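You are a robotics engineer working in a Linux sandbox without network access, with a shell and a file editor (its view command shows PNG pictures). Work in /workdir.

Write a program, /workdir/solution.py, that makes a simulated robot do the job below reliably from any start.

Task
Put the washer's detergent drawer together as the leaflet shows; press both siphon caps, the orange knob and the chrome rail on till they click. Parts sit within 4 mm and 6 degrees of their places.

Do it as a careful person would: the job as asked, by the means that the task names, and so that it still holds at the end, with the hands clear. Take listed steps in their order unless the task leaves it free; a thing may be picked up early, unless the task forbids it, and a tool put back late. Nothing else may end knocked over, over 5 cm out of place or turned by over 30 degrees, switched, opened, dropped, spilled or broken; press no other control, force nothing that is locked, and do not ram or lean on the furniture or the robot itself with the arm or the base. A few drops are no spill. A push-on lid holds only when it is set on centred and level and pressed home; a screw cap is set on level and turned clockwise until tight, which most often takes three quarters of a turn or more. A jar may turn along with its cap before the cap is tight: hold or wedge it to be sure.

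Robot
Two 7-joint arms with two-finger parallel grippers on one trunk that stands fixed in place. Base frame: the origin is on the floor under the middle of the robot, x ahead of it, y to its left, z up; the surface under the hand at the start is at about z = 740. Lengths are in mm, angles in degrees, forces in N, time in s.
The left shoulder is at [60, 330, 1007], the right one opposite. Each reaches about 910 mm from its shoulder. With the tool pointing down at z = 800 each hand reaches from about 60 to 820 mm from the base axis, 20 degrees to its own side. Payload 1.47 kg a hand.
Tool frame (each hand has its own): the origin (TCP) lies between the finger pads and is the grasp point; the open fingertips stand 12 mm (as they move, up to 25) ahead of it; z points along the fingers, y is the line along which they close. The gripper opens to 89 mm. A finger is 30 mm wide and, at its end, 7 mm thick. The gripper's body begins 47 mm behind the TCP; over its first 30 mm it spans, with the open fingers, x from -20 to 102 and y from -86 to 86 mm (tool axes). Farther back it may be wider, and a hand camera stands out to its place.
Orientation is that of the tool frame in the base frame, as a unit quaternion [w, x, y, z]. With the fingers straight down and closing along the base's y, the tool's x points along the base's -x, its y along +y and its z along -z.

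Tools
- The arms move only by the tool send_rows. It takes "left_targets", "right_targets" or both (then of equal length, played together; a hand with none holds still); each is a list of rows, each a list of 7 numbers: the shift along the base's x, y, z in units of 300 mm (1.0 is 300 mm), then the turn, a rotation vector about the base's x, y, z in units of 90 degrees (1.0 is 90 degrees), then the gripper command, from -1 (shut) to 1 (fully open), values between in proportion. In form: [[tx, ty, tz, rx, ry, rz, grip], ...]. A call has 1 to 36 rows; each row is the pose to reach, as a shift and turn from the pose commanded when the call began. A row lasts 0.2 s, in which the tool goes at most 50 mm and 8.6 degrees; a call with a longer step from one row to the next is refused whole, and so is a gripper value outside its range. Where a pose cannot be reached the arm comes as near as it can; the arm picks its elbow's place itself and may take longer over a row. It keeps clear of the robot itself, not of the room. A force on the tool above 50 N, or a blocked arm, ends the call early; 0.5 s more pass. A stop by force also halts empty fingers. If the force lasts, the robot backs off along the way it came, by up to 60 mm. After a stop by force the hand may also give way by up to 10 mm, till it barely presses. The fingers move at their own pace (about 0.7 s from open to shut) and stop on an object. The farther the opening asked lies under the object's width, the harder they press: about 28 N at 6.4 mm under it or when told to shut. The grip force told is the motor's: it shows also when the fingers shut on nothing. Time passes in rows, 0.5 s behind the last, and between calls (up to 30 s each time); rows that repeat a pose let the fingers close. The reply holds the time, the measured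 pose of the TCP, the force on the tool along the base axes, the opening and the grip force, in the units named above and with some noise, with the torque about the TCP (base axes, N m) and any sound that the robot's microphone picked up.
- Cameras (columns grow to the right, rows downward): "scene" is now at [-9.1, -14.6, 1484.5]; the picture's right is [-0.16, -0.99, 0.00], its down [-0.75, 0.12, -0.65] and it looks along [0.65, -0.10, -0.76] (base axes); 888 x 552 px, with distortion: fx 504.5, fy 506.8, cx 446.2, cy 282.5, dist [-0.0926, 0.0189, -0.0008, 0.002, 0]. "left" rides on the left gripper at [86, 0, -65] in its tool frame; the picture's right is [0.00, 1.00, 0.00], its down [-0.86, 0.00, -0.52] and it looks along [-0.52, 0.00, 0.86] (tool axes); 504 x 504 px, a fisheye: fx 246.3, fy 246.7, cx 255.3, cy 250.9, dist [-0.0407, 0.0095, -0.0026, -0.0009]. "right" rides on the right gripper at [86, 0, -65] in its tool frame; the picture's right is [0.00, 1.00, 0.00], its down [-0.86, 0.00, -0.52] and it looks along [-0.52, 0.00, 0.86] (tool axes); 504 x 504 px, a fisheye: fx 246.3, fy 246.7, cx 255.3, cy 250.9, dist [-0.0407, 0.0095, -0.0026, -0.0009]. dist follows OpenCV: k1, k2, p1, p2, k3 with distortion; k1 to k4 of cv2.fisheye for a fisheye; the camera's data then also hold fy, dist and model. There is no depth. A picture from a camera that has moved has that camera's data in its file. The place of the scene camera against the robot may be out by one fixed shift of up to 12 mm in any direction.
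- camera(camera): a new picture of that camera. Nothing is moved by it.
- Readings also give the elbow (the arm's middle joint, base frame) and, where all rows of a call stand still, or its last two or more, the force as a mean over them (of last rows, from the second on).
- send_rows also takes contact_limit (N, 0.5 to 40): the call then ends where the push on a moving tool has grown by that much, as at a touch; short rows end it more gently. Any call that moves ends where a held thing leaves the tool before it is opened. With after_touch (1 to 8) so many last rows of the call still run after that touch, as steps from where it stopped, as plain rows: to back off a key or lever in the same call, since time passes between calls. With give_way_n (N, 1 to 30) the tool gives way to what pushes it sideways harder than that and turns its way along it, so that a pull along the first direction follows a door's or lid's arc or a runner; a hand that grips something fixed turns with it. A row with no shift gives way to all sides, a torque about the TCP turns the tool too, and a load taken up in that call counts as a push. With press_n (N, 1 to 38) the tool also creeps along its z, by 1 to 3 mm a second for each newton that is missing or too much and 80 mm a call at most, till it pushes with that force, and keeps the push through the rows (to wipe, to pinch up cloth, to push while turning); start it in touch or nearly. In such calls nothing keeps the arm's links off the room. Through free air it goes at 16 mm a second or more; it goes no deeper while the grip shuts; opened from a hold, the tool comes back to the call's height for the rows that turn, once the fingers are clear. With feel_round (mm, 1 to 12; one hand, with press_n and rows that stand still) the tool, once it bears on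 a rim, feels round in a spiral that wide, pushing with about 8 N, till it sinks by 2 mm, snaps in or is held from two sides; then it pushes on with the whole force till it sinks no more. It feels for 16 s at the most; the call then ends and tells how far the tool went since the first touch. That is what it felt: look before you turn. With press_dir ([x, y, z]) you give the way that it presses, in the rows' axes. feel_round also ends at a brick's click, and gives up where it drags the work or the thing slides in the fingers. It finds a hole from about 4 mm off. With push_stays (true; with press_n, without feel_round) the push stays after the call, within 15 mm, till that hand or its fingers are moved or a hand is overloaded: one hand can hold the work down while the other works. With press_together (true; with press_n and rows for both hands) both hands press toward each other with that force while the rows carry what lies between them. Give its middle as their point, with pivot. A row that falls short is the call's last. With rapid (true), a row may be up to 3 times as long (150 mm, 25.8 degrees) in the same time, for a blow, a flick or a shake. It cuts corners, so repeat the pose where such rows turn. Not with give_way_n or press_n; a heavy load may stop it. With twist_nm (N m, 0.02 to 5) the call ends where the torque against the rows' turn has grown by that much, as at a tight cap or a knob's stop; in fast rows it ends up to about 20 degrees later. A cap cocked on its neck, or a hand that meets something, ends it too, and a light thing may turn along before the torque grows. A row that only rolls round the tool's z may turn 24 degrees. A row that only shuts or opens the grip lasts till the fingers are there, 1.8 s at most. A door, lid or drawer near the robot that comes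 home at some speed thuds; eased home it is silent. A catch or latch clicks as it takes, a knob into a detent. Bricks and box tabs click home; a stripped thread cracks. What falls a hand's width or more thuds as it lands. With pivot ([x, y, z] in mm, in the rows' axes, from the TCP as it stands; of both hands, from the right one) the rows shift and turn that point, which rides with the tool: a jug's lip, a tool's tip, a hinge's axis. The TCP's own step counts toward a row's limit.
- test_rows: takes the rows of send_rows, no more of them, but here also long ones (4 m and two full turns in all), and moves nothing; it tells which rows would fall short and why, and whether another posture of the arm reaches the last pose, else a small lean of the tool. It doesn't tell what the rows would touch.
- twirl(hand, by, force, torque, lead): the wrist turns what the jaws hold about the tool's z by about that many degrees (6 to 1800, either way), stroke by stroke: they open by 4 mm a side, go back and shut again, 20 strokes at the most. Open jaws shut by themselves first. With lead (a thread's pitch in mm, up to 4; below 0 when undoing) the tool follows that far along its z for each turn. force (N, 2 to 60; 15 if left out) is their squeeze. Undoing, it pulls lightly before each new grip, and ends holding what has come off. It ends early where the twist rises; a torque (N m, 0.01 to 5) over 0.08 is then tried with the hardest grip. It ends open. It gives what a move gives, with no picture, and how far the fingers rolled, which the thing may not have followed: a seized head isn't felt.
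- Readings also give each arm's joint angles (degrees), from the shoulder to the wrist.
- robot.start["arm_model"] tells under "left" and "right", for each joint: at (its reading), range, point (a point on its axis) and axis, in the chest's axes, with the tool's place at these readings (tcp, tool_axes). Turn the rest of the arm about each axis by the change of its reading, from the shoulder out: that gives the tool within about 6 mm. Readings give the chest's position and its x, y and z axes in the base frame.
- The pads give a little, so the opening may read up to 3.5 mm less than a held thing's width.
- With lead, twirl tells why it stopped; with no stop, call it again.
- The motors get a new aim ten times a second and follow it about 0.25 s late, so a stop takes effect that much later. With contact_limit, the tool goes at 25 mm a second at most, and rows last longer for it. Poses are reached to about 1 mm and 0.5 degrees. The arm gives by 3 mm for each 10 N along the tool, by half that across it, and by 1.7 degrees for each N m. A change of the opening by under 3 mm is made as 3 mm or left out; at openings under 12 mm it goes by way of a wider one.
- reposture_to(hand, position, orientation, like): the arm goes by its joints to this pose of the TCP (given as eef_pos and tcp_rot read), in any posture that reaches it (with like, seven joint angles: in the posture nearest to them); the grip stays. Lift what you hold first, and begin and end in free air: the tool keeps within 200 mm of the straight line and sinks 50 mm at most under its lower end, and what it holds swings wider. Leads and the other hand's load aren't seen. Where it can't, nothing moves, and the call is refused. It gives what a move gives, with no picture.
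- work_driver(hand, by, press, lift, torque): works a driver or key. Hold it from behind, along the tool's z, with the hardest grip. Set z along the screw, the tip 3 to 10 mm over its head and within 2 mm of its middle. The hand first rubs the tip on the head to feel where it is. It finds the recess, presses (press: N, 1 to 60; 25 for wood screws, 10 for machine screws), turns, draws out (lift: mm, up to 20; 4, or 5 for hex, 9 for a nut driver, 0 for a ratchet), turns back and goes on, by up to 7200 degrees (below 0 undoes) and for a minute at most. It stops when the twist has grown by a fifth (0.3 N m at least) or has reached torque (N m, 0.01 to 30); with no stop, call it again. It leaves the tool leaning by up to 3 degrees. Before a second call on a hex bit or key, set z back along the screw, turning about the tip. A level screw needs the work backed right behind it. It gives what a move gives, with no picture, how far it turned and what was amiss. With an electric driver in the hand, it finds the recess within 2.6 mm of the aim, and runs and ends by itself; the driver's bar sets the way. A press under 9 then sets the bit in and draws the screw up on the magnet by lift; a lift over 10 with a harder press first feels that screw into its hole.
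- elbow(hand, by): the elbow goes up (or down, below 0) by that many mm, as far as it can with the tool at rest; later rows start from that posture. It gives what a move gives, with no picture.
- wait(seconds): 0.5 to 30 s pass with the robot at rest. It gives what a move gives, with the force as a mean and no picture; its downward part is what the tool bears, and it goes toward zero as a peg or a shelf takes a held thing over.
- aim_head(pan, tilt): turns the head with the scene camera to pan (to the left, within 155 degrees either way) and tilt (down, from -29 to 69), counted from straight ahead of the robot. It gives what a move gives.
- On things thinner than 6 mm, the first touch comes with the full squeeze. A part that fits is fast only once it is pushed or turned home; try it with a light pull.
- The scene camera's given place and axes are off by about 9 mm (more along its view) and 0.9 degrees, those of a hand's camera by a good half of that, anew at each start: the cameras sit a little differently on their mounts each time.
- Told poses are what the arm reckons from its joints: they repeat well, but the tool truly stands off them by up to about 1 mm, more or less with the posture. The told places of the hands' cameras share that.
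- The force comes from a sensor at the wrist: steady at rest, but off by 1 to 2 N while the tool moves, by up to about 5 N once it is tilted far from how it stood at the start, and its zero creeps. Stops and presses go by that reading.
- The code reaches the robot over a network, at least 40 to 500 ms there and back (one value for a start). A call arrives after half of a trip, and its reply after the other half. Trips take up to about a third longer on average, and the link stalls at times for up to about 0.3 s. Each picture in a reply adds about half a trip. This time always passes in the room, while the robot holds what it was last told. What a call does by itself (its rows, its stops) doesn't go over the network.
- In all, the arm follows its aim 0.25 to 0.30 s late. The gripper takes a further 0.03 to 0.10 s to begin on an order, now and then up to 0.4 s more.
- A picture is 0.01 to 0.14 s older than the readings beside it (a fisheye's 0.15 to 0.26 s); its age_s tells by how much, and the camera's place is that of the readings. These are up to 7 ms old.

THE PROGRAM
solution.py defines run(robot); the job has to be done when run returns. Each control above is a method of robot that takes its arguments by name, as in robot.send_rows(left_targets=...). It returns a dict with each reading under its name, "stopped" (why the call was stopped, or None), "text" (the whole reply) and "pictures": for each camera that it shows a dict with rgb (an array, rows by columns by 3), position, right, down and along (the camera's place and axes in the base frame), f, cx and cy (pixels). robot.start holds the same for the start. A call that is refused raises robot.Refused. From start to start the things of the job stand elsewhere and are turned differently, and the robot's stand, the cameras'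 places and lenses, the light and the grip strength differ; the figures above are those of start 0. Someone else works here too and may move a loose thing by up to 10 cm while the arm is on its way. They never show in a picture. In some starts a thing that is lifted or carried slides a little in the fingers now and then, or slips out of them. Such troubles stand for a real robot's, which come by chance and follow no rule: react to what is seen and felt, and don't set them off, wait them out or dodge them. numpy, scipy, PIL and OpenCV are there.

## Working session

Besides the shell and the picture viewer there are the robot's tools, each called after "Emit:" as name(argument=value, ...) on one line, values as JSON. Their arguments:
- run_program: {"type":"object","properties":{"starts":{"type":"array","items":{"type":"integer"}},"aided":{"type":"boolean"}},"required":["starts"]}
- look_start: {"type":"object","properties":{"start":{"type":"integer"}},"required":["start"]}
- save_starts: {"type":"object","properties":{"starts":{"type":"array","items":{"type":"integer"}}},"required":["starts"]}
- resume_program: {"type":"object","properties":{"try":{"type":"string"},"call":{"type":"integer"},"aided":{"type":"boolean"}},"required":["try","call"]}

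Start 0 reads:
time: 0.0
left_eef_pos: [475.3, 243.7, 1000.4]
left_tcp_rot: [0.001, 0.0, 1.0, 0.0]
left_force: [0.0, 0.0, 0.0]
left_moment: [0.0, 0.0, 0.0]
left_finger_gap: 88.8
left_gripper_force: 0.1
left_joint angles: [89.3, -29.7, -65.6, 120.6, -27.9, 74.5, -145.1]
left_elbow: [106.1, 457.0, 1272.1]
right_eef_pos: [508.6, -209.7, 991.5]
right_tcp_rot: [0.001, 0.001, 1.0, 0.0]
right_force: [0.0, 0.0, 0.0]
right_moment: [0.0, 0.0, 0.0]
right_finger_gap: 88.8
right_gripper_force: 0.0
right_joint angles: [-71.5, 29.6, 99.7, 113.4, -30.5, 74.3, -141.3]
right_elbow: [153.0, -444.2, 1265.9]
chest position: [-0.0, -0.1, 1007.1]
chest axes: [[1.0, -0.0002, 0.0], [0.0002, 1.0, 0.0], [0.0, 0.0, 1.0]]
head pan, tilt: [-9.0, 49.2]
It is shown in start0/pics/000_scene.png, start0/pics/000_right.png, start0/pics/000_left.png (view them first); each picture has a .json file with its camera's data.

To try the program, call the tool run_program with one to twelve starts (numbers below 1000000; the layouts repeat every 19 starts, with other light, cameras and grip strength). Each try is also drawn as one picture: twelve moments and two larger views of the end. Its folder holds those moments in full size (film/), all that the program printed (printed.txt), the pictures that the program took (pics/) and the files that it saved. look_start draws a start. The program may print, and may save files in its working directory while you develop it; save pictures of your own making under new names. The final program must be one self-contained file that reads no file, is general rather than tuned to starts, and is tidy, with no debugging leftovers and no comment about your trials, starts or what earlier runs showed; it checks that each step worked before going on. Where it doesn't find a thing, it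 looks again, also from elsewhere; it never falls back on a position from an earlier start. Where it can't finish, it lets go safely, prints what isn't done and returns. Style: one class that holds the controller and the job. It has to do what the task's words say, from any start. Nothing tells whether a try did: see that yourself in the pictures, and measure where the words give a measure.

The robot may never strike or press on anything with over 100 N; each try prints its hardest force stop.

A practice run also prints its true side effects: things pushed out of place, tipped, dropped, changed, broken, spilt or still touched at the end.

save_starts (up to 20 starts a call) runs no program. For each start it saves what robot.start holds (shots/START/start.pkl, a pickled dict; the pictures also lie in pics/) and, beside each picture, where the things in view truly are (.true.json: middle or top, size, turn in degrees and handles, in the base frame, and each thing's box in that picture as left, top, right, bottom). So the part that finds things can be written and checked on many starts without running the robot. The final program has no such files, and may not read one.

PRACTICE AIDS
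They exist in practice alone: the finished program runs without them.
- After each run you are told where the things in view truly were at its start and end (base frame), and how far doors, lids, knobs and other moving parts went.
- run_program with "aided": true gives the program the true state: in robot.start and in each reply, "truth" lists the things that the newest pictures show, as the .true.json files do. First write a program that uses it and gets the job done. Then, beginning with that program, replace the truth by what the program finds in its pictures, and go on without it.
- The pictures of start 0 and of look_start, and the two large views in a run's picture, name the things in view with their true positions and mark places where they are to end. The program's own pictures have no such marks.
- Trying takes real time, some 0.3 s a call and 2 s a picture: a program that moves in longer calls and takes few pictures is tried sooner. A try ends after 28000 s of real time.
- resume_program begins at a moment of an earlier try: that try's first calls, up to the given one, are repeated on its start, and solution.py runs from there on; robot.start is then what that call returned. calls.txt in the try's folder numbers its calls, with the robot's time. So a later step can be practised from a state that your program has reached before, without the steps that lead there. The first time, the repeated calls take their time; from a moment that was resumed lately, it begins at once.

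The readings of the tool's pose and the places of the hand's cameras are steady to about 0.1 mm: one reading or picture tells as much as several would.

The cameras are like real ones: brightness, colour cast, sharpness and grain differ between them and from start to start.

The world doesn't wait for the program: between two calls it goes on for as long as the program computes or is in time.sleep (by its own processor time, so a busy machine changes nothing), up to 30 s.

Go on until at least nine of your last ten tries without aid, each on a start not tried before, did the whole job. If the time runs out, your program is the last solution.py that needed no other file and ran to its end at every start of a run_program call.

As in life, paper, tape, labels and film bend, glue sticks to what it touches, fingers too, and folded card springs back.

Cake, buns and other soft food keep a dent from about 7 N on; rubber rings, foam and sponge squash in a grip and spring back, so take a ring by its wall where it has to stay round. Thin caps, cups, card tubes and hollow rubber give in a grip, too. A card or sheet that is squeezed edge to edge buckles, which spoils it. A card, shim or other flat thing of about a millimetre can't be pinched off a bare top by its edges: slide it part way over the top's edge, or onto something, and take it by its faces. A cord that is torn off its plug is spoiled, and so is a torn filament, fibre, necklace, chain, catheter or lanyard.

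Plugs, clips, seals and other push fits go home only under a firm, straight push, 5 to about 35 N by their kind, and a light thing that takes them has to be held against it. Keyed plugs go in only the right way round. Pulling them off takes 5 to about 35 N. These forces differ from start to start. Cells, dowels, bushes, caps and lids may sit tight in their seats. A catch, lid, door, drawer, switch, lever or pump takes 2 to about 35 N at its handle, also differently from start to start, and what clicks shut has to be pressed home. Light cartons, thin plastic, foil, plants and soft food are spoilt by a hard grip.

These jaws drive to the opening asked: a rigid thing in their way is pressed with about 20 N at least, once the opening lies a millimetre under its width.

```bash
cd /workdir; ls -laR . | head -50; cat start0/pics/*.json; nproc; free -g; python3 -c "import cv2, numpy, scipy; print(cv2.__version__, numpy.__version__, scipy.__version__)"; python3 --version; pip list 2>/dev/null
```

```text
.:
total 16
drwxr-xr-x  4 agent agent 4096 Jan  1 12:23 .
drwxr-xr-x 22 root  root  4096 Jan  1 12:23 ..
drwxr-xr-x  2 agent agent 4096 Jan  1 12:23 pics
drwxr-xr-x  3 agent agent 4096 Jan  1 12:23 start0

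./pics:
total 8
drwxr-xr-x 2 agent agent 4096 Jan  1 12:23 .
drwxr-xr-x 4 agent agent 4096 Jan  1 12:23 ..

./start0:
total 12
drwxr-xr-x 3 agent agent 4096 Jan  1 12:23 .
drwxr-xr-x 4 agent agent 4096 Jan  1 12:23 ..
drwxr-xr-x 2 agent agent 4096 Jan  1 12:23 pics

./start0/pics:
total 1316
drwxr-xr-x 2 agent agent   4096 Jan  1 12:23 .
drwxr-xr-x 3 agent agent   4096 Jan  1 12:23 ..
-rw-r--r-- 1 agent agent    273 Jan  1  1970 000_left.json
-rw-r--r-- 1 agent agent 374034 Jan  1  1970 000_left.png
-rw-r--r-- 1 agent agent    272 Jan  1  1970 000_right.json
-rw-r--r-- 1 agent agent 340230 Jan  1  1970 000_right.png
-rw-r--r-- 1 agent agent    269 Jan  1  1970 000_scene.json
-rw-r--r-- 1 agent agent 603669 Jan  1  1970 000_scene.png
{"position": [389.0, 243.3, 1064.8], "right": [-0.0001, 1.0, -0.0009], "down": [0.8554, 0.0006, 0.5179], "along": [0.5179, -0.0008, -0.8554], "f": 246.3, "cx": 255.3, "cy": 250.9, "fy": 246.7, "dist": [-0.0407, 0.0095, -0.0026, -0.0009], "model": "fisheye", "age_s": 0.247}{"position": [422.2, -208.9, 1056.3], "right": [0.0014, 1.0, -0.0013], "down": [0.855, -0.0005, 0.5186], "along": [0.5186, -0.0018, -0.855], "f": 246.3, "cx": 255.3, "cy": 250.9, "fy": 246.7, "dist": [-0.0407, 0.0095, -0.0026, -0.0009], "model": "fisheye", "age_s": 0.189}{"position": [-9.1, -14.6, 1484.5], "right": [-0.156, -0.9878, 0.0], "down": [-0.7472, 0.118, -0.654], "along": [0.646, -0.102, -0.7565], "f": 504.5, "cx": 446.2, "cy": 282.5, "fy": 506.8, "dist": [-0.0926, 0.0189, -0.0008, 0.002, 0], "model": "radial", "age_s": 0.042}2
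               total        used        free      shared  buff/cache   available
Mem:               3           0           3           0           0           3
Swap:              0           0           0
4.12.0 2.3.5 1.16.1
Python 3.13.15
```

View /workdir/start0/pics/000_scene.png

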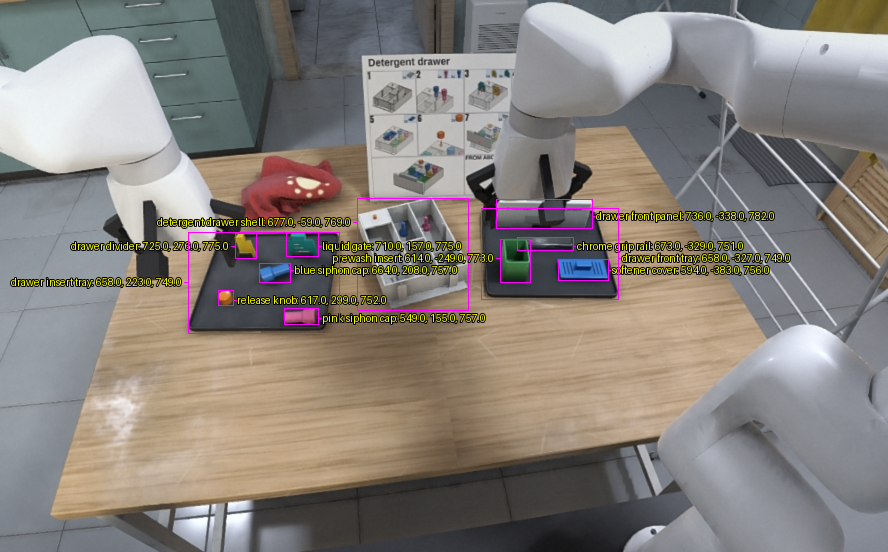

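View /workdir/start0/pics/000_right.png

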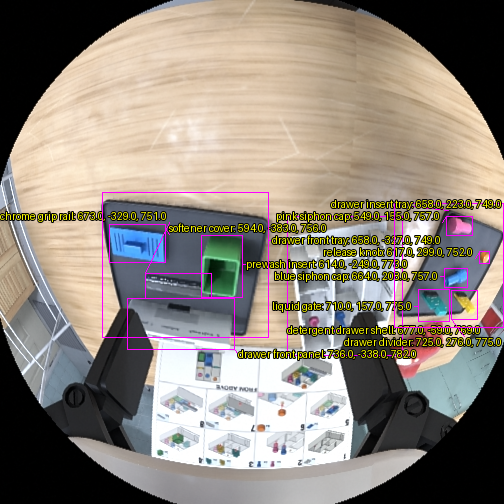

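View /workdir/start0/pics/000_left.png

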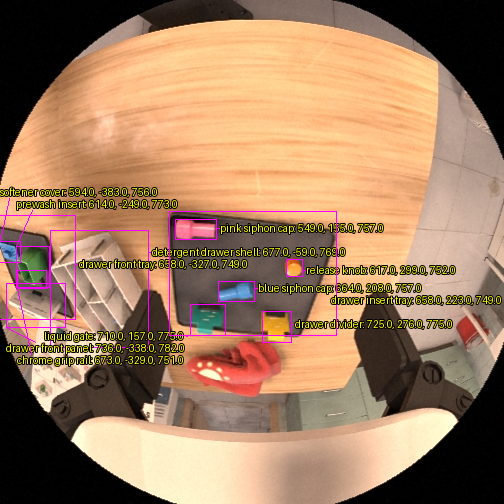

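Emit:
save_starts(starts=[0,1,2,3,4,5,6,7,8,9,10,11,12,13,14,15,16,17,18])

```text
shots/0: start.pkl, pics/000_scene.true.json, pics/000_right.true.json, pics/000_left.true.json
shots/1: start.pkl, pics/000_scene.true.json, pics/000_right.true.json, pics/000_left.true.json
shots/2: start.pkl, pics/000_scene.true.json, pics/000_right.true.json, pics/000_left.true.json
shots/3: start.pkl, pics/000_scene.true.json, pics/000_right.true.json, pics/000_left.true.json
shots/4: start.pkl, pics/000_scene.true.json, pics/000_right.true.json, pics/000_left.true.json
shots/5: start.pkl, pics/000_scene.true.json, pics/000_right.true.json, pics/000_left.true.json
shots/6: start.pkl, pics/000_scene.true.json, pics/000_right.true.json, pics/000_left.true.json
shots/7: start.pkl, pics/000_scene.true.json, pics/000_right.true.json, pics/000_left.true.json
shots/8: start.pkl, pics/000_scene.true.json, pics/000_right.true.json, pics/000_left.true.json
shots/9: start.pkl, pics/000_scene.true.json, pics/000_right.true.json, pics/000_left.true.json
shots/10: start.pkl, pics/000_scene.true.json, pics/000_right.true.json, pics/000_left.true.json
shots/11: start.pkl, pics/000_scene.true.json, pics/000_right.true.json, pics/000_left.true.json
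shots/12: start.pkl, pics/000_scene.true.json, pics/000_right.true.json, pics/000_left.true.json
shots/13: start.pkl, pics/000_scene.true.json, pics/000_right.true.json, pics/000_left.true.json
shots/14: start.pkl, pics/000_scene.true.json, pics/000_right.true.json, pics/000_left.true.json
shots/15: start.pkl, pics/000_scene.true.json, pics/000_right.true.json, pics/000_left.true.json
shots/16: start.pkl, pics/000_scene.true.json, pics/000_right.true.json, pics/000_left.true.json
shots/17: start.pkl, pics/000_scene.true.json, pics/000_right.true.json, pics/000_left.true.json
shots/18: start.pkl, pics/000_scene.true.json, pics/000_right.true.json, pics/000_left.true.json
```

```bash
cd /workdir; ls -R shots/0; cat shots/0/pics/000_scene.true.json; python3 -c "
import pickle
d=pickle.load(open('shots/0/start.pkl','rb'))
for k,v in d.items():
    if k=='pictures':
        for c,p in v.items(): print(c,{a:(b if a!='rgb' else b.shape) for a,b in p.items()})
    else: print(k,':',v)
"
```

```text
shots/0:
pics
start.pkl

shots/0/pics:
000_left.json
000_left.png
000_left.true.json
000_right.json
000_right.png
000_right.true.json
000_scene.json
000_scene.png
000_scene.true.json
{"time_s": 0.0, "things": [{"name": "detergent drawer shell", "centre": [677.0, -59.0, 769.0], "size": [160.0, 218.0, 58.0], "yaw": -78.0, "tilt": 0, "foot_top_z": [740.0, 798.0], "box": [357, 198, 468, 310]}, {"name": "liquid gate", "centre": [710.0, 157.0, 775.0], "size": [54.0, 12.0, 62.0], "yaw": -97.0, "tilt": 0, "foot_top_z": [744.0, 806.0], "box": [286, 232, 318, 256]}, {"name": "drawer divider", "centre": [725.0, 276.0, 775.0], "size": [48.0, 12.0, 62.0], "yaw": -97.0, "tilt": 0, "foot_top_z": [744.0, 806.0], "box": [235, 233, 256, 258]}, {"name": "prewash insert", "centre": [614.0, -249.0, 773.0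], "size": [46.0, 60.0, 58.0], "yaw": -99.0, "tilt": 0, "foot_top_z": [744.0, 802.0], "box": [500, 239, 530, 282]}, {"name": "softener cover", "centre": [594.0, -383.0, 756.0], "size": [49.0, 92.0, 25.0], "yaw": -9.0, "tilt": 0, "foot_top_z": [744.0, 769.0], "box": [558, 259, 608, 280]}, {"name": "drawer front panel", "centre": [736.0, -338.0, 782.0], "size": [190.0, 21.0, 77.0], "yaw": -99.0, "tilt": 0, "foot_top_z": [744.0, 821.0], "box": [496, 199, 592, 228]}, {"name": "blue siphon cap", "centre": [664.0, 208.0, 757.0], "size": [26.0, 26.0, 54.0], "yaw": -72.0, "tilt": 90, "foot_top_z": [744.0, 770.0], "box": [259, 263, 290, 282]}, {"name": "pink siphon cap", "centre": [549.0, 155.0, 757.0], "size": [26.0, 26.0, 54.0], "yaw": 85.0, "tilt": 90, "foot_top_z": [744.0, 770.0], "box": [284, 308, 318, 324]}, {"name": "release knob", "centre": [617.0, 299.0, 752.0], "size": [24.0, 24.0, 16.0], "yaw": -97.0, "tilt": 0, "foot_top_z": [744.0, 759.0], "box": [218, 290, 233, 305]}, {"name": "chrome grip rail", "centre": [673.0, -329.0, 751.0], "size": [110.0, 22.0, 15.0], "yaw": -99.0, "tilt": 0, "foot_top_z": [744.0, 759.0], "box": [517, 237, 573, 250]}, {"name": "drawer front tray", "centre": [658.0, -327.0, 749.0], "size": [250.0, 240.0, 18.0], "yaw": -99.0, "tilt": 0, "foot_top_z": [740.0, 758.0], "box": [481, 208, 618, 299]}, {"name": "drawer insert tray", "centre": [658.0, 223.0, 749.0], "size": [250.0, 240.0, 18.0], "yaw": -97.0, "tilt": 0, "foot_top_z": [740.0, 758.0], "box": [188, 232, 339, 333]}]}stopped : None
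text : time: 0.0
left_eef_pos: [475.3, 243.7, 1000.4]
left_tcp_rot: [0.001, 0.0, 1.0, 0.0]
left_force: [0.0, 0.0, 0.0]
left_moment: [0.0, 0.0, 0.0]
left_finger_gap: 88.8
left_gripper_force: 0.1
left_joint angles: [89.3, -29.7, -65.6, 120.6, -27.9, 74.5, -145.1]
left_elbow: [106.1, 457.0, 1272.1]
right_eef_pos: [508.6, -209.7, 991.5]
right_tcp_rot: [0.001, 0.001, 1.0, 0.0]
right_force: [0.0, 0.0, 0.0]
right_moment: [0.0, 0.0, 0.0]
right_finger_gap: 88.8
right_gripper_force: 0.0
right_joint angles: [-71.5, 29.6, 99.7, 113.4, -30.5, 74.3, -141.3]
right_elbow: [153.0, -444.2, 1265.9]
chest position: [-0.0, -0.1, 1007.1]
chest axes: [[1.0, -0.0002, 0.0], [0.0002, 1.0, 0.0], [0.0, 0.0, 1.0]]
head pan, tilt: [-9.0, 49.2]
time : 0.0
left_eef_pos : [475.3, 243.7, 1000.4]
left_tcp_rot : [0.001, 0.0, 1.0, 0.0]
left_force : [0.0, 0.0, 0.0]
left_moment : [0.0, 0.0, 0.0]
left_finger_gap : 88.8
left_gripper_force : 0.1
left_joint angles : [89.3, -29.7, -65.6, 120.6, -27.9, 74.5, -145.1]
left_elbow : [106.1, 457.0, 1272.1]
right_eef_pos : [508.6, -209.7, 991.5]
right_tcp_rot : [0.001, 0.001, 1.0, 0.0]
right_force : [0.0, 0.0, 0.0]
right_moment : [0.0, 0.0, 0.0]
right_finger_gap : 88.8
right_gripper_force : 0.0
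right_joint angles : [-71.5, 29.6, 99.7, 113.4, -30.5, 74.3, -141.3]
right_elbow : [153.0, -444.2, 1265.9]
chest position : [-0.0, -0.1, 1007.1]
chest axes : [[1.0, -0.0002, 0.0], [0.0002, 1.0, 0.0], [0.0, 0.0, 1.0]]
head pan, tilt : [-9.0, 49.2]
scene {'position': array([  -9.1,  -14.6, 1484.5]), 'right': array([-0.156 , -0.9878,  0.    ]), 'down': array([-0.7472,  0.118 , -0.654 ]), 'along': array([ 0.646 , -0.102 , -0.7565]), 'f': 504.5, 'cx': 446.2, 'cy': 282.5, 'fy': 506.8, 'dist': array([-0.0926,  0.0189, -0.0008,  0.002 ,  0.    ]), 'model': 'radial', 'age_s': 0.042, 'rgb': (552, 888, 3)}
right {'position': array([ 422.2, -208.9, 1056.3]), 'right': array([ 0.0014,  1.    , -0.0013]), 'down': array([ 8.550e-01, -5.000e-04,  5.186e-01]), 'along': array([ 0.5186, -0.0018, -0.855 ]), 'f': 246.3, 'cx': 255.3, 'cy': 250.9, 'fy': 246.7, 'dist': array([-0.0407,  0.0095, -0.0026, -0.0009]), 'model': 'fisheye', 'age_s': 0.189, 'rgb': (504, 504, 3)}
left {'position': array([ 389. ,  243.3, 1064.8]), 'right': array([-1.e-04,  1.e+00, -9.e-04]), 'down': array([8.554e-01, 6.000e-04, 5.179e-01]), 'along': array([ 5.179e-01, -8.000e-04, -8.554e-01]), 'f': 246.3, 'cx': 255.3, 'cy': 250.9, 'fy': 246.7, 'dist': array([-0.0407,  0.0095, -0.0026, -0.0009]), 'model': 'fisheye', 'age_s': 0.247, 'rgb': (504, 504, 3)}
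arm_model : {'left': {'at': [89.27, -29.68, -65.58, 120.63, -27.9, 74.48, -145.08], 'range': [[-175.0, 175.0], [-116.0, 118.0], [-175.0, 175.0], [-3.0, 181.0], [-175.0, 175.0], [-95.0, 178.0], [-175.0, 175.0]], 'point': [[60.0, 330.0, 0.0], [60.0, 330.0, 0.0], [58.2, 475.1, 254.6], [106.2, 456.8, 265.3], [412.7, 287.3, 240.0], [412.7, 287.3, 240.0], [475.1, 243.8, 143.1]], 'axis': [[0.0, 0.0, -1.0], [0.9999, 0.0127, 0.0], [0.0063, -0.4951, -0.8688], [0.4033, 0.7963, -0.4508], [-0.7906, 0.5513, 0.2665], [0.5721, 0.8202, 0.0002], [-0.001, 0.0004, 1.0]], 'slides': [False, False, False, False, False, False, False], 'tcp': [475.2, 243.7, -6.7], 'tool_axes': [[-1.0, -0.0004, -0.001], [-0.0004, 1.0, -0.0004], [0.001, -0.0004, -1.0]]}, 'right': {'at': [-71.5, 29.64, 99.74, 113.45, -30.5, 74.34, -141.28], 'range': [[-175.0, 175.0], [-116.0, 118.0], [-175.0, 175.0], [-3.0, 181.0], [-175.0, 175.0], [-95.0, 178.0], [-175.0, 175.0]], 'point': [[60.0, -330.0, 0.0], [60.0, -330.0, 0.0], [106.0, -467.4, 254.6], [152.6, -443.7, 259.0], [448.8, -257.1, 231.3], [448.8, -257.1, 231.3], [508.3, -209.6, 134.3]], 'axis': [[0.0, 0.0, 1.0], [0.9483, 0.3173, 0.0], [0.157, -0.4691, 0.8691], [-0.4323, 0.7586, 0.4875], [0.7522, 0.6015, -0.2691], [-0.6249, 0.7807, -0.0015], [0.0016, -0.0007, -1.0]], 'slides': [False, False, False, False, False, False, False], 'tcp': [508.5, -209.7, -15.5], 'tool_axes': [[-1.0, 0.0008, -0.0016], [0.0008, 1.0, -0.0007], [0.0016, -0.0007, -1.0]]}}
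```

```bash
cd /workdir; cat > /tmp/t.py <<'E'
import json,pickle
for s in range(19):
    d=pickle.load(open(f'shots/{s}/start.pkl','rb'))
    t=json.load(open(f'shots/{s}/pics/000_scene.true.json'))['things']
    names={x['name'] for x in t}
    for c in ('left','right'):
        for x in json.load(open(f'shots/{s}/pics/000_{c}.true.json'))['things']:
            if x['name'] not in names: t.append(x); names.add(x['name'])
    print('---',s,d['left_eef_pos'],d['right_eef_pos'],d['head pan, tilt'],d['chest position'], d['left_tcp_rot'])
    for x in t: print('  ',x['name'].ljust(24),x['centre'],x['size'],x['yaw'],x['tilt'],x['foot_top_z'],{k:v for k,v in x.items() if k not in('name','centre','size','yaw','tilt','foot_top_z','box')} or '')
E
python3 /tmp/t.py | head -80
python3 -c "
import cv2,numpy as np
ims=[cv2.imread(f'shots/{s}/pics/000_scene.png') for s in range(19)]
print([i.shape for i in ims])
for k in range(0,19,4):
    l=[cv2.resize(i,(888,552)) for i in ims[k:k+4]]
    while len(l)<4:l.append(l[0]*0)
    cv2.imwrite(f'/tmp/m{k//4}.png',np.vstack([np.hstack(l[:2]),np.hstack(l[2:])]))
"
```

```text
--- 0 [475.3, 243.7, 1000.4] [508.6, -209.7, 991.5] [-9.0, 49.2] [-0.0, -0.1, 1007.1] [0.001, 0.0, 1.0, 0.0]
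   detergent drawer shell   [677.0, -59.0, 769.0] [160.0, 218.0, 58.0] -78.0 0 [740.0, 798.0] 
   liquid gate              [710.0, 157.0, 775.0] [54.0, 12.0, 62.0] -97.0 0 [744.0, 806.0] 
   drawer divider           [725.0, 276.0, 775.0] [48.0, 12.0, 62.0] -97.0 0 [744.0, 806.0] 
   prewash insert           [614.0, -249.0, 773.0] [46.0, 60.0, 58.0] -99.0 0 [744.0, 802.0] 
   softener cover           [594.0, -383.0, 756.0] [49.0, 92.0, 25.0] -9.0 0 [744.0, 769.0] 
   drawer front panel       [736.0, -338.0, 782.0] [190.0, 21.0, 77.0] -99.0 0 [744.0, 821.0] 
   blue siphon cap          [664.0, 208.0, 757.0] [26.0, 26.0, 54.0] -72.0 90 [744.0, 770.0] 
   pink siphon cap          [549.0, 155.0, 757.0] [26.0, 26.0, 54.0] 85.0 90 [744.0, 770.0] 
   release knob             [617.0, 299.0, 752.0] [24.0, 24.0, 16.0] -97.0 0 [744.0, 759.0] 
   chrome grip rail         [673.0, -329.0, 751.0] [110.0, 22.0, 15.0] -99.0 0 [744.0, 759.0] 
   drawer front tray        [658.0, -327.0, 749.0] [250.0, 240.0, 18.0] -99.0 0 [740.0, 758.0] 
   drawer insert tray       [658.0, 223.0, 749.0] [250.0, 240.0, 18.0] -97.0 0 [740.0, 758.0] 
--- 1 [401.5, 228.8, 1055.3] [444.2, -130.4, 1024.4] [-0.5, 50.0] [-0.1, 0.1, 1007.1] [0.001, 0.0, 1.0, -0.001]
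   detergent drawer shell   [604.0, -41.0, 769.0] [160.0, 218.0, 58.0] -75.0 0 [740.0, 798.0] 
   liquid gate              [662.0, 162.0, 775.0] [54.0, 12.0, 62.0] -86.0 0 [744.0, 806.0] 
   drawer divider           [655.0, 281.0, 775.0] [48.0, 12.0, 62.0] -86.0 0 [744.0, 806.0] 
   prewash insert           [557.0, -243.0, 773.0] [46.0, 60.0, 58.0] -85.0 0 [744.0, 802.0] 
   softener cover           [568.0, -378.0, 756.0] [49.0, 92.0, 25.0] 5.0 0 [744.0, 769.0] 
   drawer front panel       [696.0, -302.0, 782.0] [190.0, 21.0, 77.0] -85.0 0 [744.0, 821.0] 
   blue siphon cap          [501.0, 221.0, 757.0] [26.0, 26.0, 54.0] 78.0 90 [744.0, 770.0] 
   pink siphon cap          [563.0, 137.0, 757.0] [26.0, 26.0, 54.0] 114.0 90 [744.0, 770.0] 
   release knob             [544.0, 285.0, 752.0] [24.0, 24.0, 16.0] -86.0 0 [744.0, 759.0] 
   chrome grip rail         [633.0, -307.0, 751.0] [110.0, 22.0, 15.0] -85.0 0 [744.0, 759.0] 
   drawer insert tray       [598.0, 218.0, 749.0] [250.0, 240.0, 18.0] -86.0 0 [740.0, 758.0] 
   drawer front tray        [618.0, -308.0, 749.0] [250.0, 240.0, 18.0] -85.0 0 [740.0, 758.0] 
--- 2 [455.2, 297.1, 995.4] [384.7, -73.0, 1057.5] [1.6, 49.5] [-0.0, 0.1, 1007.1] [0.0, 0.0, 1.0, 0.0]
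   detergent drawer shell   [622.0, 39.0, 769.0] [160.0, 218.0, 58.0] -97.0 0 [740.0, 798.0] 
   liquid gate              [673.0, 256.0, 775.0] [54.0, 12.0, 62.0] -90.0 0 [744.0, 806.0] 
   drawer divider           [674.0, 376.0, 775.0] [48.0, 12.0, 62.0] -90.0 0 [744.0, 806.0] 
   prewash insert           [545.0, -158.0, 773.0] [46.0, 60.0, 58.0] -84.0 0 [744.0, 802.0] 
   softener cover           [558.0, -292.0, 756.0] [49.0, 92.0, 25.0] 6.0 0 [744.0, 769.0] 
   drawer front panel       [685.0, -214.0, 782.0] [190.0, 21.0, 77.0] -84.0 0 [744.0, 821.0] 
   blue siphon cap          [616.0, 255.0, 757.0] [26.0, 26.0, 54.0] 47.0 90 [744.0, 770.0] 
   pink siphon cap          [636.0, 361.0, 757.0] [26.0, 26.0, 54.0] 83.0 90 [744.0, 770.0] 
   release knob             [564.0, 387.0, 752.0] [24.0, 24.0, 16.0] -90.0 0 [744.0, 759.0] 
   chrome grip rail         [621.0, -221.0, 751.0] [110.0, 22.0, 15.0] -84.0 0 [744.0, 759.0] 
   drawer insert tray       [613.0, 316.0, 749.0] [250.0, 240.0, 18.0] -90.0 0 [740.0, 758.0] 
   drawer front tray        [606.0, -222.0, 749.0] [250.0, 240.0, 18.0] -84.0 0 [740.0, 758.0] 
--- 3 [398.5, 235.9, 1095.0] [426.5, -181.3, 1074.7] [-2.9, 49.7] [0.2, 0.1, 1006.9] [0.0, 0.0, 1.0, 0.001]
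   detergent drawer shell   [597.0, -19.0, 769.0] [160.0, 218.0, 58.0] -82.0 0 [740.0, 798.0] 
   liquid gate              [668.0, 171.0, 775.0] [54.0, 12.0, 62.0] -86.0 0 [744.0, 806.0] 
   drawer divider           [660.0, 290.0, 775.0] [48.0, 12.0, 62.0] -86.0 0 [744.0, 806.0] 
   prewash insert           [550.0, -208.0, 773.0] [46.0, 60.0, 58.0] -84.0 0 [744.0, 802.0] 
   softener cover           [565.0, -342.0, 756.0] [49.0, 92.0, 25.0] 6.0 0 [744.0, 769.0] 
   drawer front panel       [690.0, -263.0, 782.0] [190.0, 21.0, 77.0] -84.0 0 [744.0, 821.0] 
   blue siphon cap          [624.0, 131.0, 757.0] [26.0, 26.0, 54.0] 168.0 90 [744.0, 770.0] 
   pink siphon cap          [589.0, 179.0, 757.0] [26.0, 26.0, 54.0] -123.0 90 [744.0, 770.0] 
   release knob             [550.0, 294.0, 752.0] [24.0, 24.0, 16.0] -86.0 0 [744.0, 759.0] 
   chrome grip rail         [627.0, -270.0, 751.0] [110.0, 22.0, 15.0] -84.0 0 [744.0, 759.0] 
   drawer front tray        [612.0, -272.0, 749.0] [250.0, 240.0, 18.0] -84.0 0 [740.0, 758.0] 
   drawer insert tray       [604.0, 227.0, 749.0] [250.0, 240.0, 18.0] -86.0 0 [740.0, 758.0] 
--- 4 [446.5, 242.9, 1012.7] [463.5, -651.7, 1003.2] [-4.7, 47.1] [0.1, 0.2, 1007.0] [0.0, 0.0, 1.0, 0.0]
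   detergent drawer shell   [650.0, -44.0, 769.0] [160.0, 218.0, 58.0] 96.0 0 [740.0, 798.0] 
   liquid gate              [710.0, 147.0, 775.0] [54.0, 12.0, 62.0] -89.0 0 [744.0, 806.0] 
   drawer divider           [708.0, 267.0, 775.0] [48.0, 12.0, 62.0] -89.0 0 [744.0, 806.0] 
   prewash insert           [603.0, -241.0, 773.0] [46.0, 60.0, 58.0] -91.0 0 [744.0, 802.0] 
   softener cover           [599.0, -376.0, 756.0] [49.0, 92.0, 25.0] -1.0 0 [744.0, 769.0] 
   drawer front panel       [735.0, -314.0, 782.0] [190.0, 21.0, 77.0] -91.0 0 [744.0, 821.0] 
   blue siphon cap          [564.0, 220.0, 757.0] [26.0, 26.0, 54.0] 29.0 90 [741.0, 772.0] 
   pink siphon cap          [571.0, 115.0, 756.0] [26.0, 26.0, 54.0] 69.0 84 [735.0, 777.0] 
   release knob             [598.0, 276.0, 752.0] [24.0, 24.0, 16.0] -89.0 0 [744.0, 759.0] 
   chrome grip rail         [671.0, -313.0, 751.0] [110.0, 22.0, 15.0] -91.0 0 [744.0, 759.0] 
[(552, 888, 3), (552, 888, 3), (552, 888, 3), (552, 888, 3), (552, 888, 3), (552, 888, 3), (552, 888, 3), (552, 888, 3), (552, 888, 3), (552, 888, 3), (552, 888, 3), (552, 888, 3), (552, 888, 3), (552, 888, 3), (552, 888, 3), (552, 888, 3), (552, 888, 3), (552, 888, 3), (552, 888, 3)]Traceback (most recent call last):
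  File "/tmp/t.py", line 10, in <module>
    for x in t: print('  ',x['name'].ljust(24),x['centre'],x['size'],x['yaw'],x['tilt'],x['foot_top_z'],{k:v for k,v in x.items() if k not in('name','centre','size','yaw','tilt','foot_top_z','box')} or '')
                                                           ~^^^^^^^^
KeyError: 'size'
```

View /tmp/m0.png

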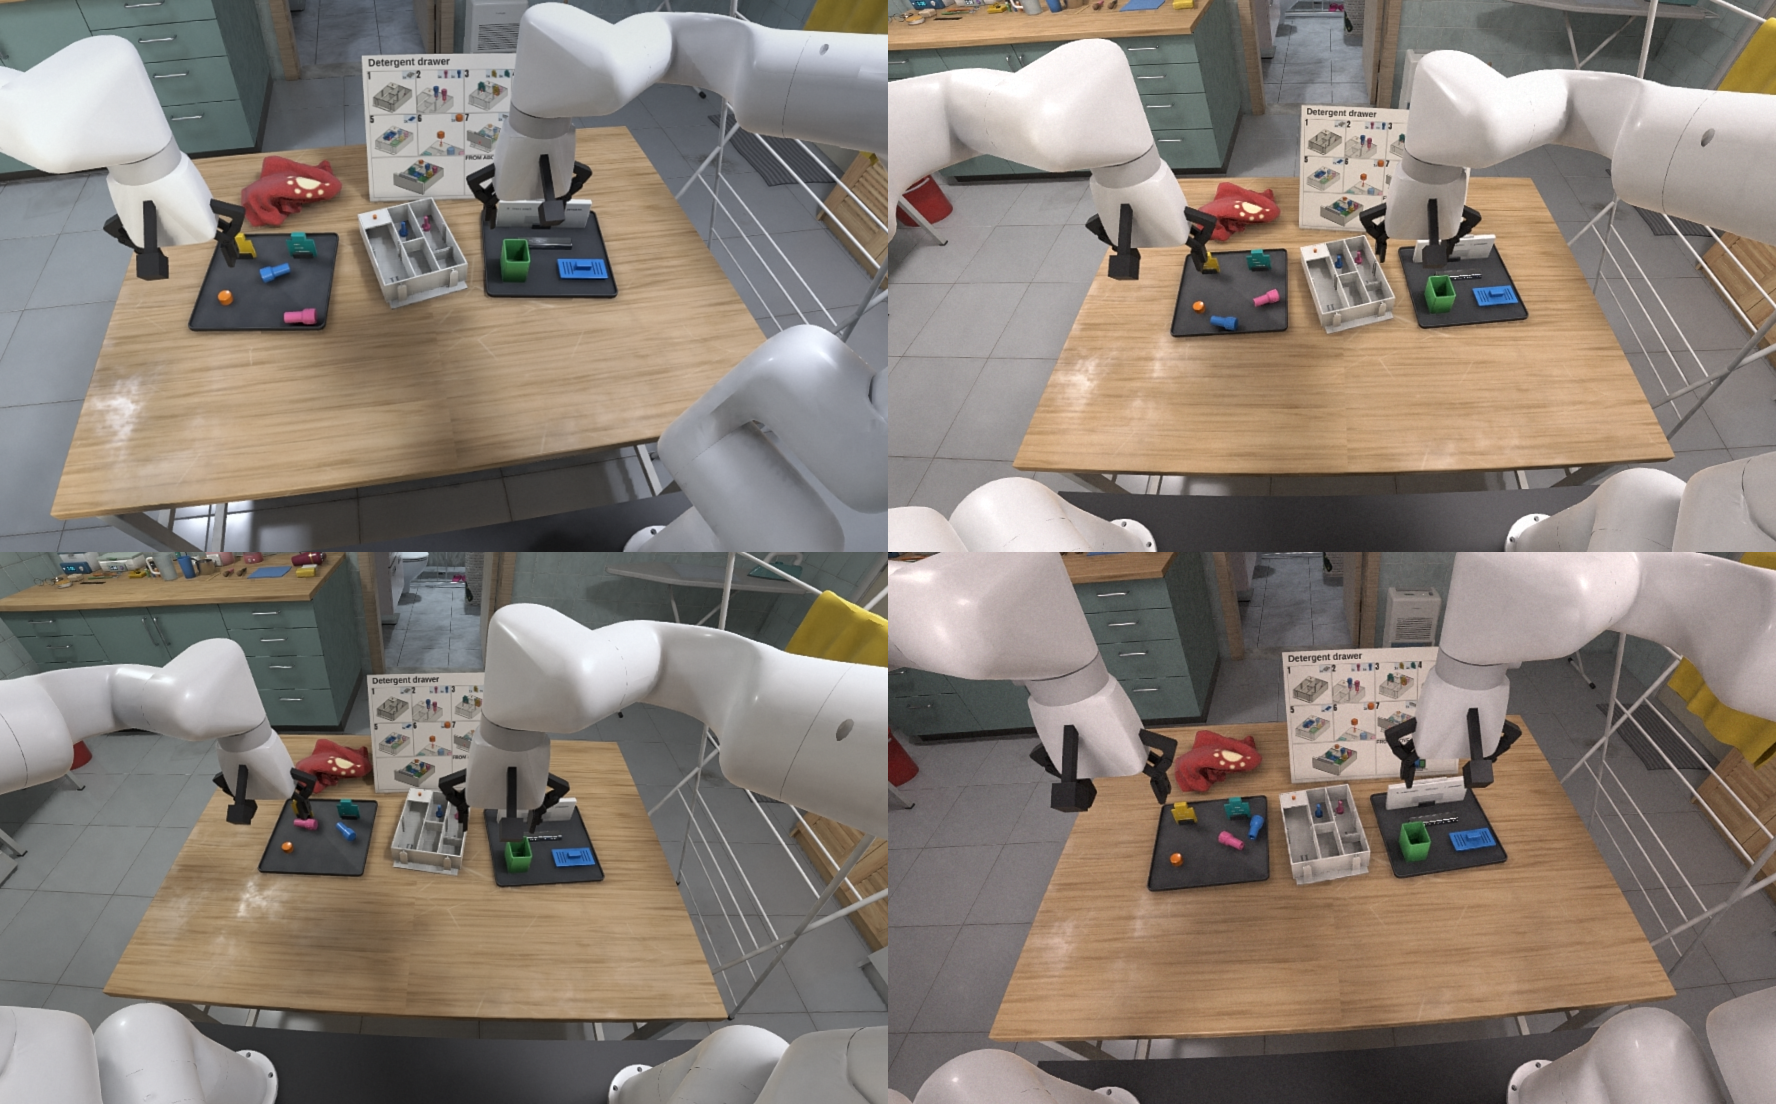

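```bash
cd /workdir; cat > /tmp/t.py <<'E'
import json,pickle
ab={'detergent drawer shell':'shell','liquid gate':'gate','drawer divider':'div','prewash insert':'ins','softener cover':'cov','drawer front panel':'pan','blue siphon cap':'blue','pink siphon cap':'pink','release knob':'knob','chrome grip rail':'rail','drawer front tray':'trF','drawer insert tray':'trI'}
for s in range(19):
    d=pickle.load(open(f'shots/{s}/start.pkl','rb'))
    t=json.load(open(f'shots/{s}/pics/000_scene.true.json'))['things']
    names={x['name'] for x in t}
    for c in ('left','right'):
        for x in json.load(open(f'shots/{s}/pics/000_{c}.true.json'))['things']:
            if x['name'] not in names: t.append(x); names.add(x['name'])
    print('---',s,[int(v) for v in d['left_eef_pos']],[int(v) for v in d['right_eef_pos']],d['head pan, tilt'])
    o=''
    for x in sorted(t,key=lambda x:x['name']):
        if 'size' not in x: print(x); continue
        o+=f"{ab.get(x['name'],x['name'])}:{','.join(str(int(v)) for v in x['centre'])}/{int(x['yaw'])}"+(f"/t{x['tilt']}" if x['tilt'] else '')+' '
    print(o)
E
python3 /tmp/t.py
```

```text
--- 0 [475, 243, 1000] [508, -209, 991] [-9.0, 49.2]
blue:664,208,757/-72/t90 rail:673,-329,751/-99 shell:677,-59,769/-78 div:725,276,775/-97 pan:736,-338,782/-99 trF:658,-327,749/-99 trI:658,223,749/-97 gate:710,157,775/-97 pink:549,155,757/85/t90 ins:614,-249,773/-99 knob:617,299,752/-97 cov:594,-383,756/-9 
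--- 1 [401, 228, 1055] [444, -130, 1024] [-0.5, 50.0]
blue:501,221,757/78/t90 rail:633,-307,751/-85 shell:604,-41,769/-75 div:655,281,775/-86 pan:696,-302,782/-85 trF:618,-308,749/-85 trI:598,218,749/-86 gate:662,162,775/-86 pink:563,137,757/114/t90 ins:557,-243,773/-85 knob:544,285,752/-86 cov:568,-378,756/5 
--- 2 [455, 297, 995] [384, -73, 1057] [1.6, 49.5]
blue:616,255,757/47/t90 rail:621,-221,751/-84 shell:622,39,769/-97 div:674,376,775/-90 pan:685,-214,782/-84 trF:606,-222,749/-84 trI:613,316,749/-90 gate:673,256,775/-90 pink:636,361,757/83/t90 ins:545,-158,773/-84 knob:564,387,752/-90 cov:558,-292,756/6 
--- 3 [398, 235, 1095] [426, -181, 1074] [-2.9, 49.7]
blue:624,131,757/168/t90 rail:627,-270,751/-84 shell:597,-19,769/-82 div:660,290,775/-86 pan:690,-263,782/-84 trF:612,-272,749/-84 trI:604,227,749/-86 gate:668,171,775/-86 pink:589,179,757/-123/t90 ins:550,-208,773/-84 knob:550,294,752/-86 cov:565,-342,756/6 
--- 4 [446, 242, 1012] [463, -651, 1003] [-4.7, 47.1]
{'name': 'hand towel', 'centre': [616.0, -759.0, 1173.0], 'corners': [[740.0, -767.0, 1284.0], [739.0, -747.0, 1219.0], [498.0, -751.0, 1056.0], [488.0, -763.0, 1121.0]], 'top_z': 1297.0, 'own_corners': [[495.0, -762.0, 1045.0], [734.0, -769.0, 1047.0], [732.0, -746.0, 1055.0], [498.0, -751.0, 1056.0]], 'lies_open': 0.06, 'box': [734, 45, 912, 208]}
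blue:564,220,757/29/t90 rail:671,-313,751/-91 shell:650,-44,769/96 div:708,267,775/-89 pan:735,-314,782/-91 trI:649,206,749/-89 gate:710,147,775/-89 pink:571,115,756/69/t84 ins:603,-241,773/-91 knob:598,276,752/-89 cov:599,-376,756/-1 
--- 5 [369, 126, 1082] [444, -216, 1048] [-7.0, 46.3]
blue:644,111,756/-22/t84 rail:726,-344,751/-95 shell:686,-68,769/-91 div:758,242,775/-80 pan:790,-350,782/-95 trF:711,-343,749/-95 gate:779,124,775/-80 pink:629,178,757/-122/t90 ins:663,-269,773/-95 knob:648,233,752/-80 cov:651,-403,756/-5 
--- 6 [391, 246, 1098] [384, -77, 1077] [0.5, 50.3]
blue:521,204,757/124/t90 rail:630,-269,751/-84 shell:576,-14,769/82 div:661,292,775/-90 pan:694,-262,782/-84 trI:601,232,749/-90 gate:661,172,775/-90 pink:574,250,757/14/t90 ins:553,-207,773/-84 knob:551,302,752/-90 cov:568,-342,756/6 
--- 7 [577, 318, 995] [428, -173, 1061] [-3.0, 51.8]
{'name': 'small red t-shirt', 'centre': [859.0, 249.0, 764.0], 'corners': [[950.0, 158.0, 752.0], [881.0, 354.0, 751.0], [764.0, 318.0, 742.0], [852.0, 128.0, 767.0]], 'top_z': 808.0, 'own_corners': [[866.0, 220.0, 741.0], [878.0, 242.0, 741.0], [836.0, 299.0, 741.0], [939.0, 233.0, 747.0]], 'lies_open': 0.23, 'neck': [798.0, 249.0, 750.0], 'box': [281, 144, 380, 215]}
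blue:602,151,757/154/t90 rail:623,-287,751/-100 shell:510,-32,769/94 div:675,279,775/-92 pan:686,-298,782/-100 trF:609,-284,749/-100 trI:613,222,749/-92 gate:671,159,775/-92 pink:531,173,757/132/t90 ins:567,-206,773/-100 knob:566,293,752/-92 cov:543,-338,756/-10 
--- 8 [383, 258, 1097] [436, -154, 1051] [-15.6, 52.1]
blue:602,159,757/-60/t90 rail:629,-271,751/-83 shell:608,-16,769/98 div:677,292,775/-87 pan:692,-263,782/-83 trF:614,-273,749/-83 trI:621,228,749/-87 gate:684,172,775/-87 pink:572,217,757/-73/t90 ins:551,-210,773/-83 knob:567,296,752/-87 cov:567,-344,756/7 
--- 9 [420, 193, 1058] [370, -126, 1080] [-11.3, 49.9]
blue:687,222,757/55/t90 rail:676,-360,751/-93 shell:577,-95,769/-96 div:733,267,775/-93 pan:740,-364,782/-93 trI:670,210,749/-93 gate:727,147,775/-93 pink:594,187,757/-43/t90 ins:611,-286,773/-93 knob:624,282,752/-93 cov:603,-421,756/-3 
--- 10 [442, 134, 1064] [398, -235, 1091] [-11.2, 49.6]
blue:543,50,756/-9/t84 rail:624,-367,751/-95 shell:585,-130,769/-90 div:665,186,775/-83 pan:687,-373,782/-95 trF:609,-366,749/-95 trI:613,120,749/-83 gate:680,67,775/-83 pink:613,17,757/-111/t89 ins:560,-291,773/-95 knob:555,183,752/-83 cov:548,-425,756/-5 
--- 11 [471, 251, 994] [444, -128, 1060] [-8.6, 49.1]
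blue:635,158,757/-108/t90 rail:671,-299,751/-82 shell:640,-42,769/103 div:713,298,775/-90 pan:735,-291,782/-82 trF:657,-301,749/-82 trI:653,238,749/-90 gate:713,178,775/-90 pink:611,214,757/151/t90 ins:593,-239,773/-82 knob:603,308,752/-90 cov:611,-373,756/8 
--- 12 [417, 200, 1062] [429, -173, 1043] [-5.3, 47.7]
blue:705,153,757/-100/t90 rail:729,-308,751/-86 shell:667,-39,769/-68 div:773,293,775/-90 pan:793,-304,782/-86 trF:714,-309,749/-86 trI:712,233,749/-90 gate:772,173,775/-90 pink:627,217,757/-178/t90 ins:655,-243,773/-86 knob:663,303,752/-90 cov:664,-378,756/4 
--- 13 [405, 346, 1060] [390, -27, 1055] [9.4, 48.9]
blue:598,344,757/-179/t90 rail:681,-184,751/-84 shell:648,76,769/-90 div:730,381,775/-86 pan:745,-177,782/-84 trF:666,-185,749/-84 trI:674,317,749/-86 gate:738,261,775/-86 pink:680,325,757/90/t90 ins:605,-121,773/-84 knob:620,384,752/-86 cov:618,-256,756/6 
--- 14 [388, 252, 1098] [389, -43, 1083] [-0.8, 48.9]
blue:510,299,757/-110/t90 rail:622,-246,751/-96 shell:630,0,769/91 div:674,341,775/-94 pan:686,-253,782/-96 trI:609,286,749/-94 gate:665,222,775/-94 pink:630,315,757/-134/t90 ins:560,-169,773/-96 knob:565,359,752/-94 cov:545,-303,756/-6 
--- 15 [453, 232, 1039] [353, -602, 1011] [-9.5, 40.9]
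{'name': 'hand towel', 'centre': [616.0, -759.0, 1173.0], 'corners': [[740.0, -767.0, 1284.0], [739.0, -747.0, 1219.0], [498.0, -751.0, 1056.0], [488.0, -763.0, 1121.0]], 'top_z': 1297.0, 'own_corners': [[495.0, -762.0, 1045.0], [734.0, -769.0, 1047.0], [732.0, -746.0, 1055.0], [498.0, -751.0, 1056.0]], 'lies_open': 0.06, 'box': [709, 53, 883, 235]}
blue:642,127,757/87/t90 rail:683,-357,751/-84 shell:586,-89,769/-109 div:716,237,775/-91 pan:746,-350,782/-84 trI:655,178,749/-91 gate:714,117,775/-91 pink:565,177,757/-1/t90 ins:606,-295,773/-84 knob:606,249,752/-91 cov:620,-429,756/6 
--- 16 [438, 286, 1003] [455, -81, 1020] [0.1, 49.7]
blue:524,235,757/117/t90 rail:624,-274,751/-96 shell:609,1,769/-68 div:675,333,775/-85 pan:687,-280,782/-96 trF:609,-272,749/-96 trI:620,268,749/-85 gate:685,214,775/-85 pink:647,214,757/73/t90 ins:561,-197,773/-96 knob:564,334,752/-85 cov:547,-331,756/-6 
--- 17 [362, 288, 1083] [460, -42, 1002] [3.7, 48.3]
blue:566,347,757/84/t90 rail:676,-176,751/-93 shell:637,103,769/-92 div:721,422,775/-87 pan:739,-180,782/-93 trF:661,-175,749/-93 gate:727,302,775/-87 pink:671,251,757/180/t90 ins:610,-102,773/-93 knob:611,426,752/-87 cov:602,-237,756/-3 
--- 18 [397, 238, 1098] [384, -75, 1077] [0.0, 50.1]
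blue:526,270,757/57/t90 rail:632,-294,751/-90 shell:603,-22,769/-109 div:683,307,775/-95 pan:695,-294,782/-90 trI:618,252,749/-95 gate:673,187,775/-95 pink:566,183,757/-136/t90 ins:562,-224,773/-90 knob:574,326,752/-95 cov:562,-359,756/0 
```

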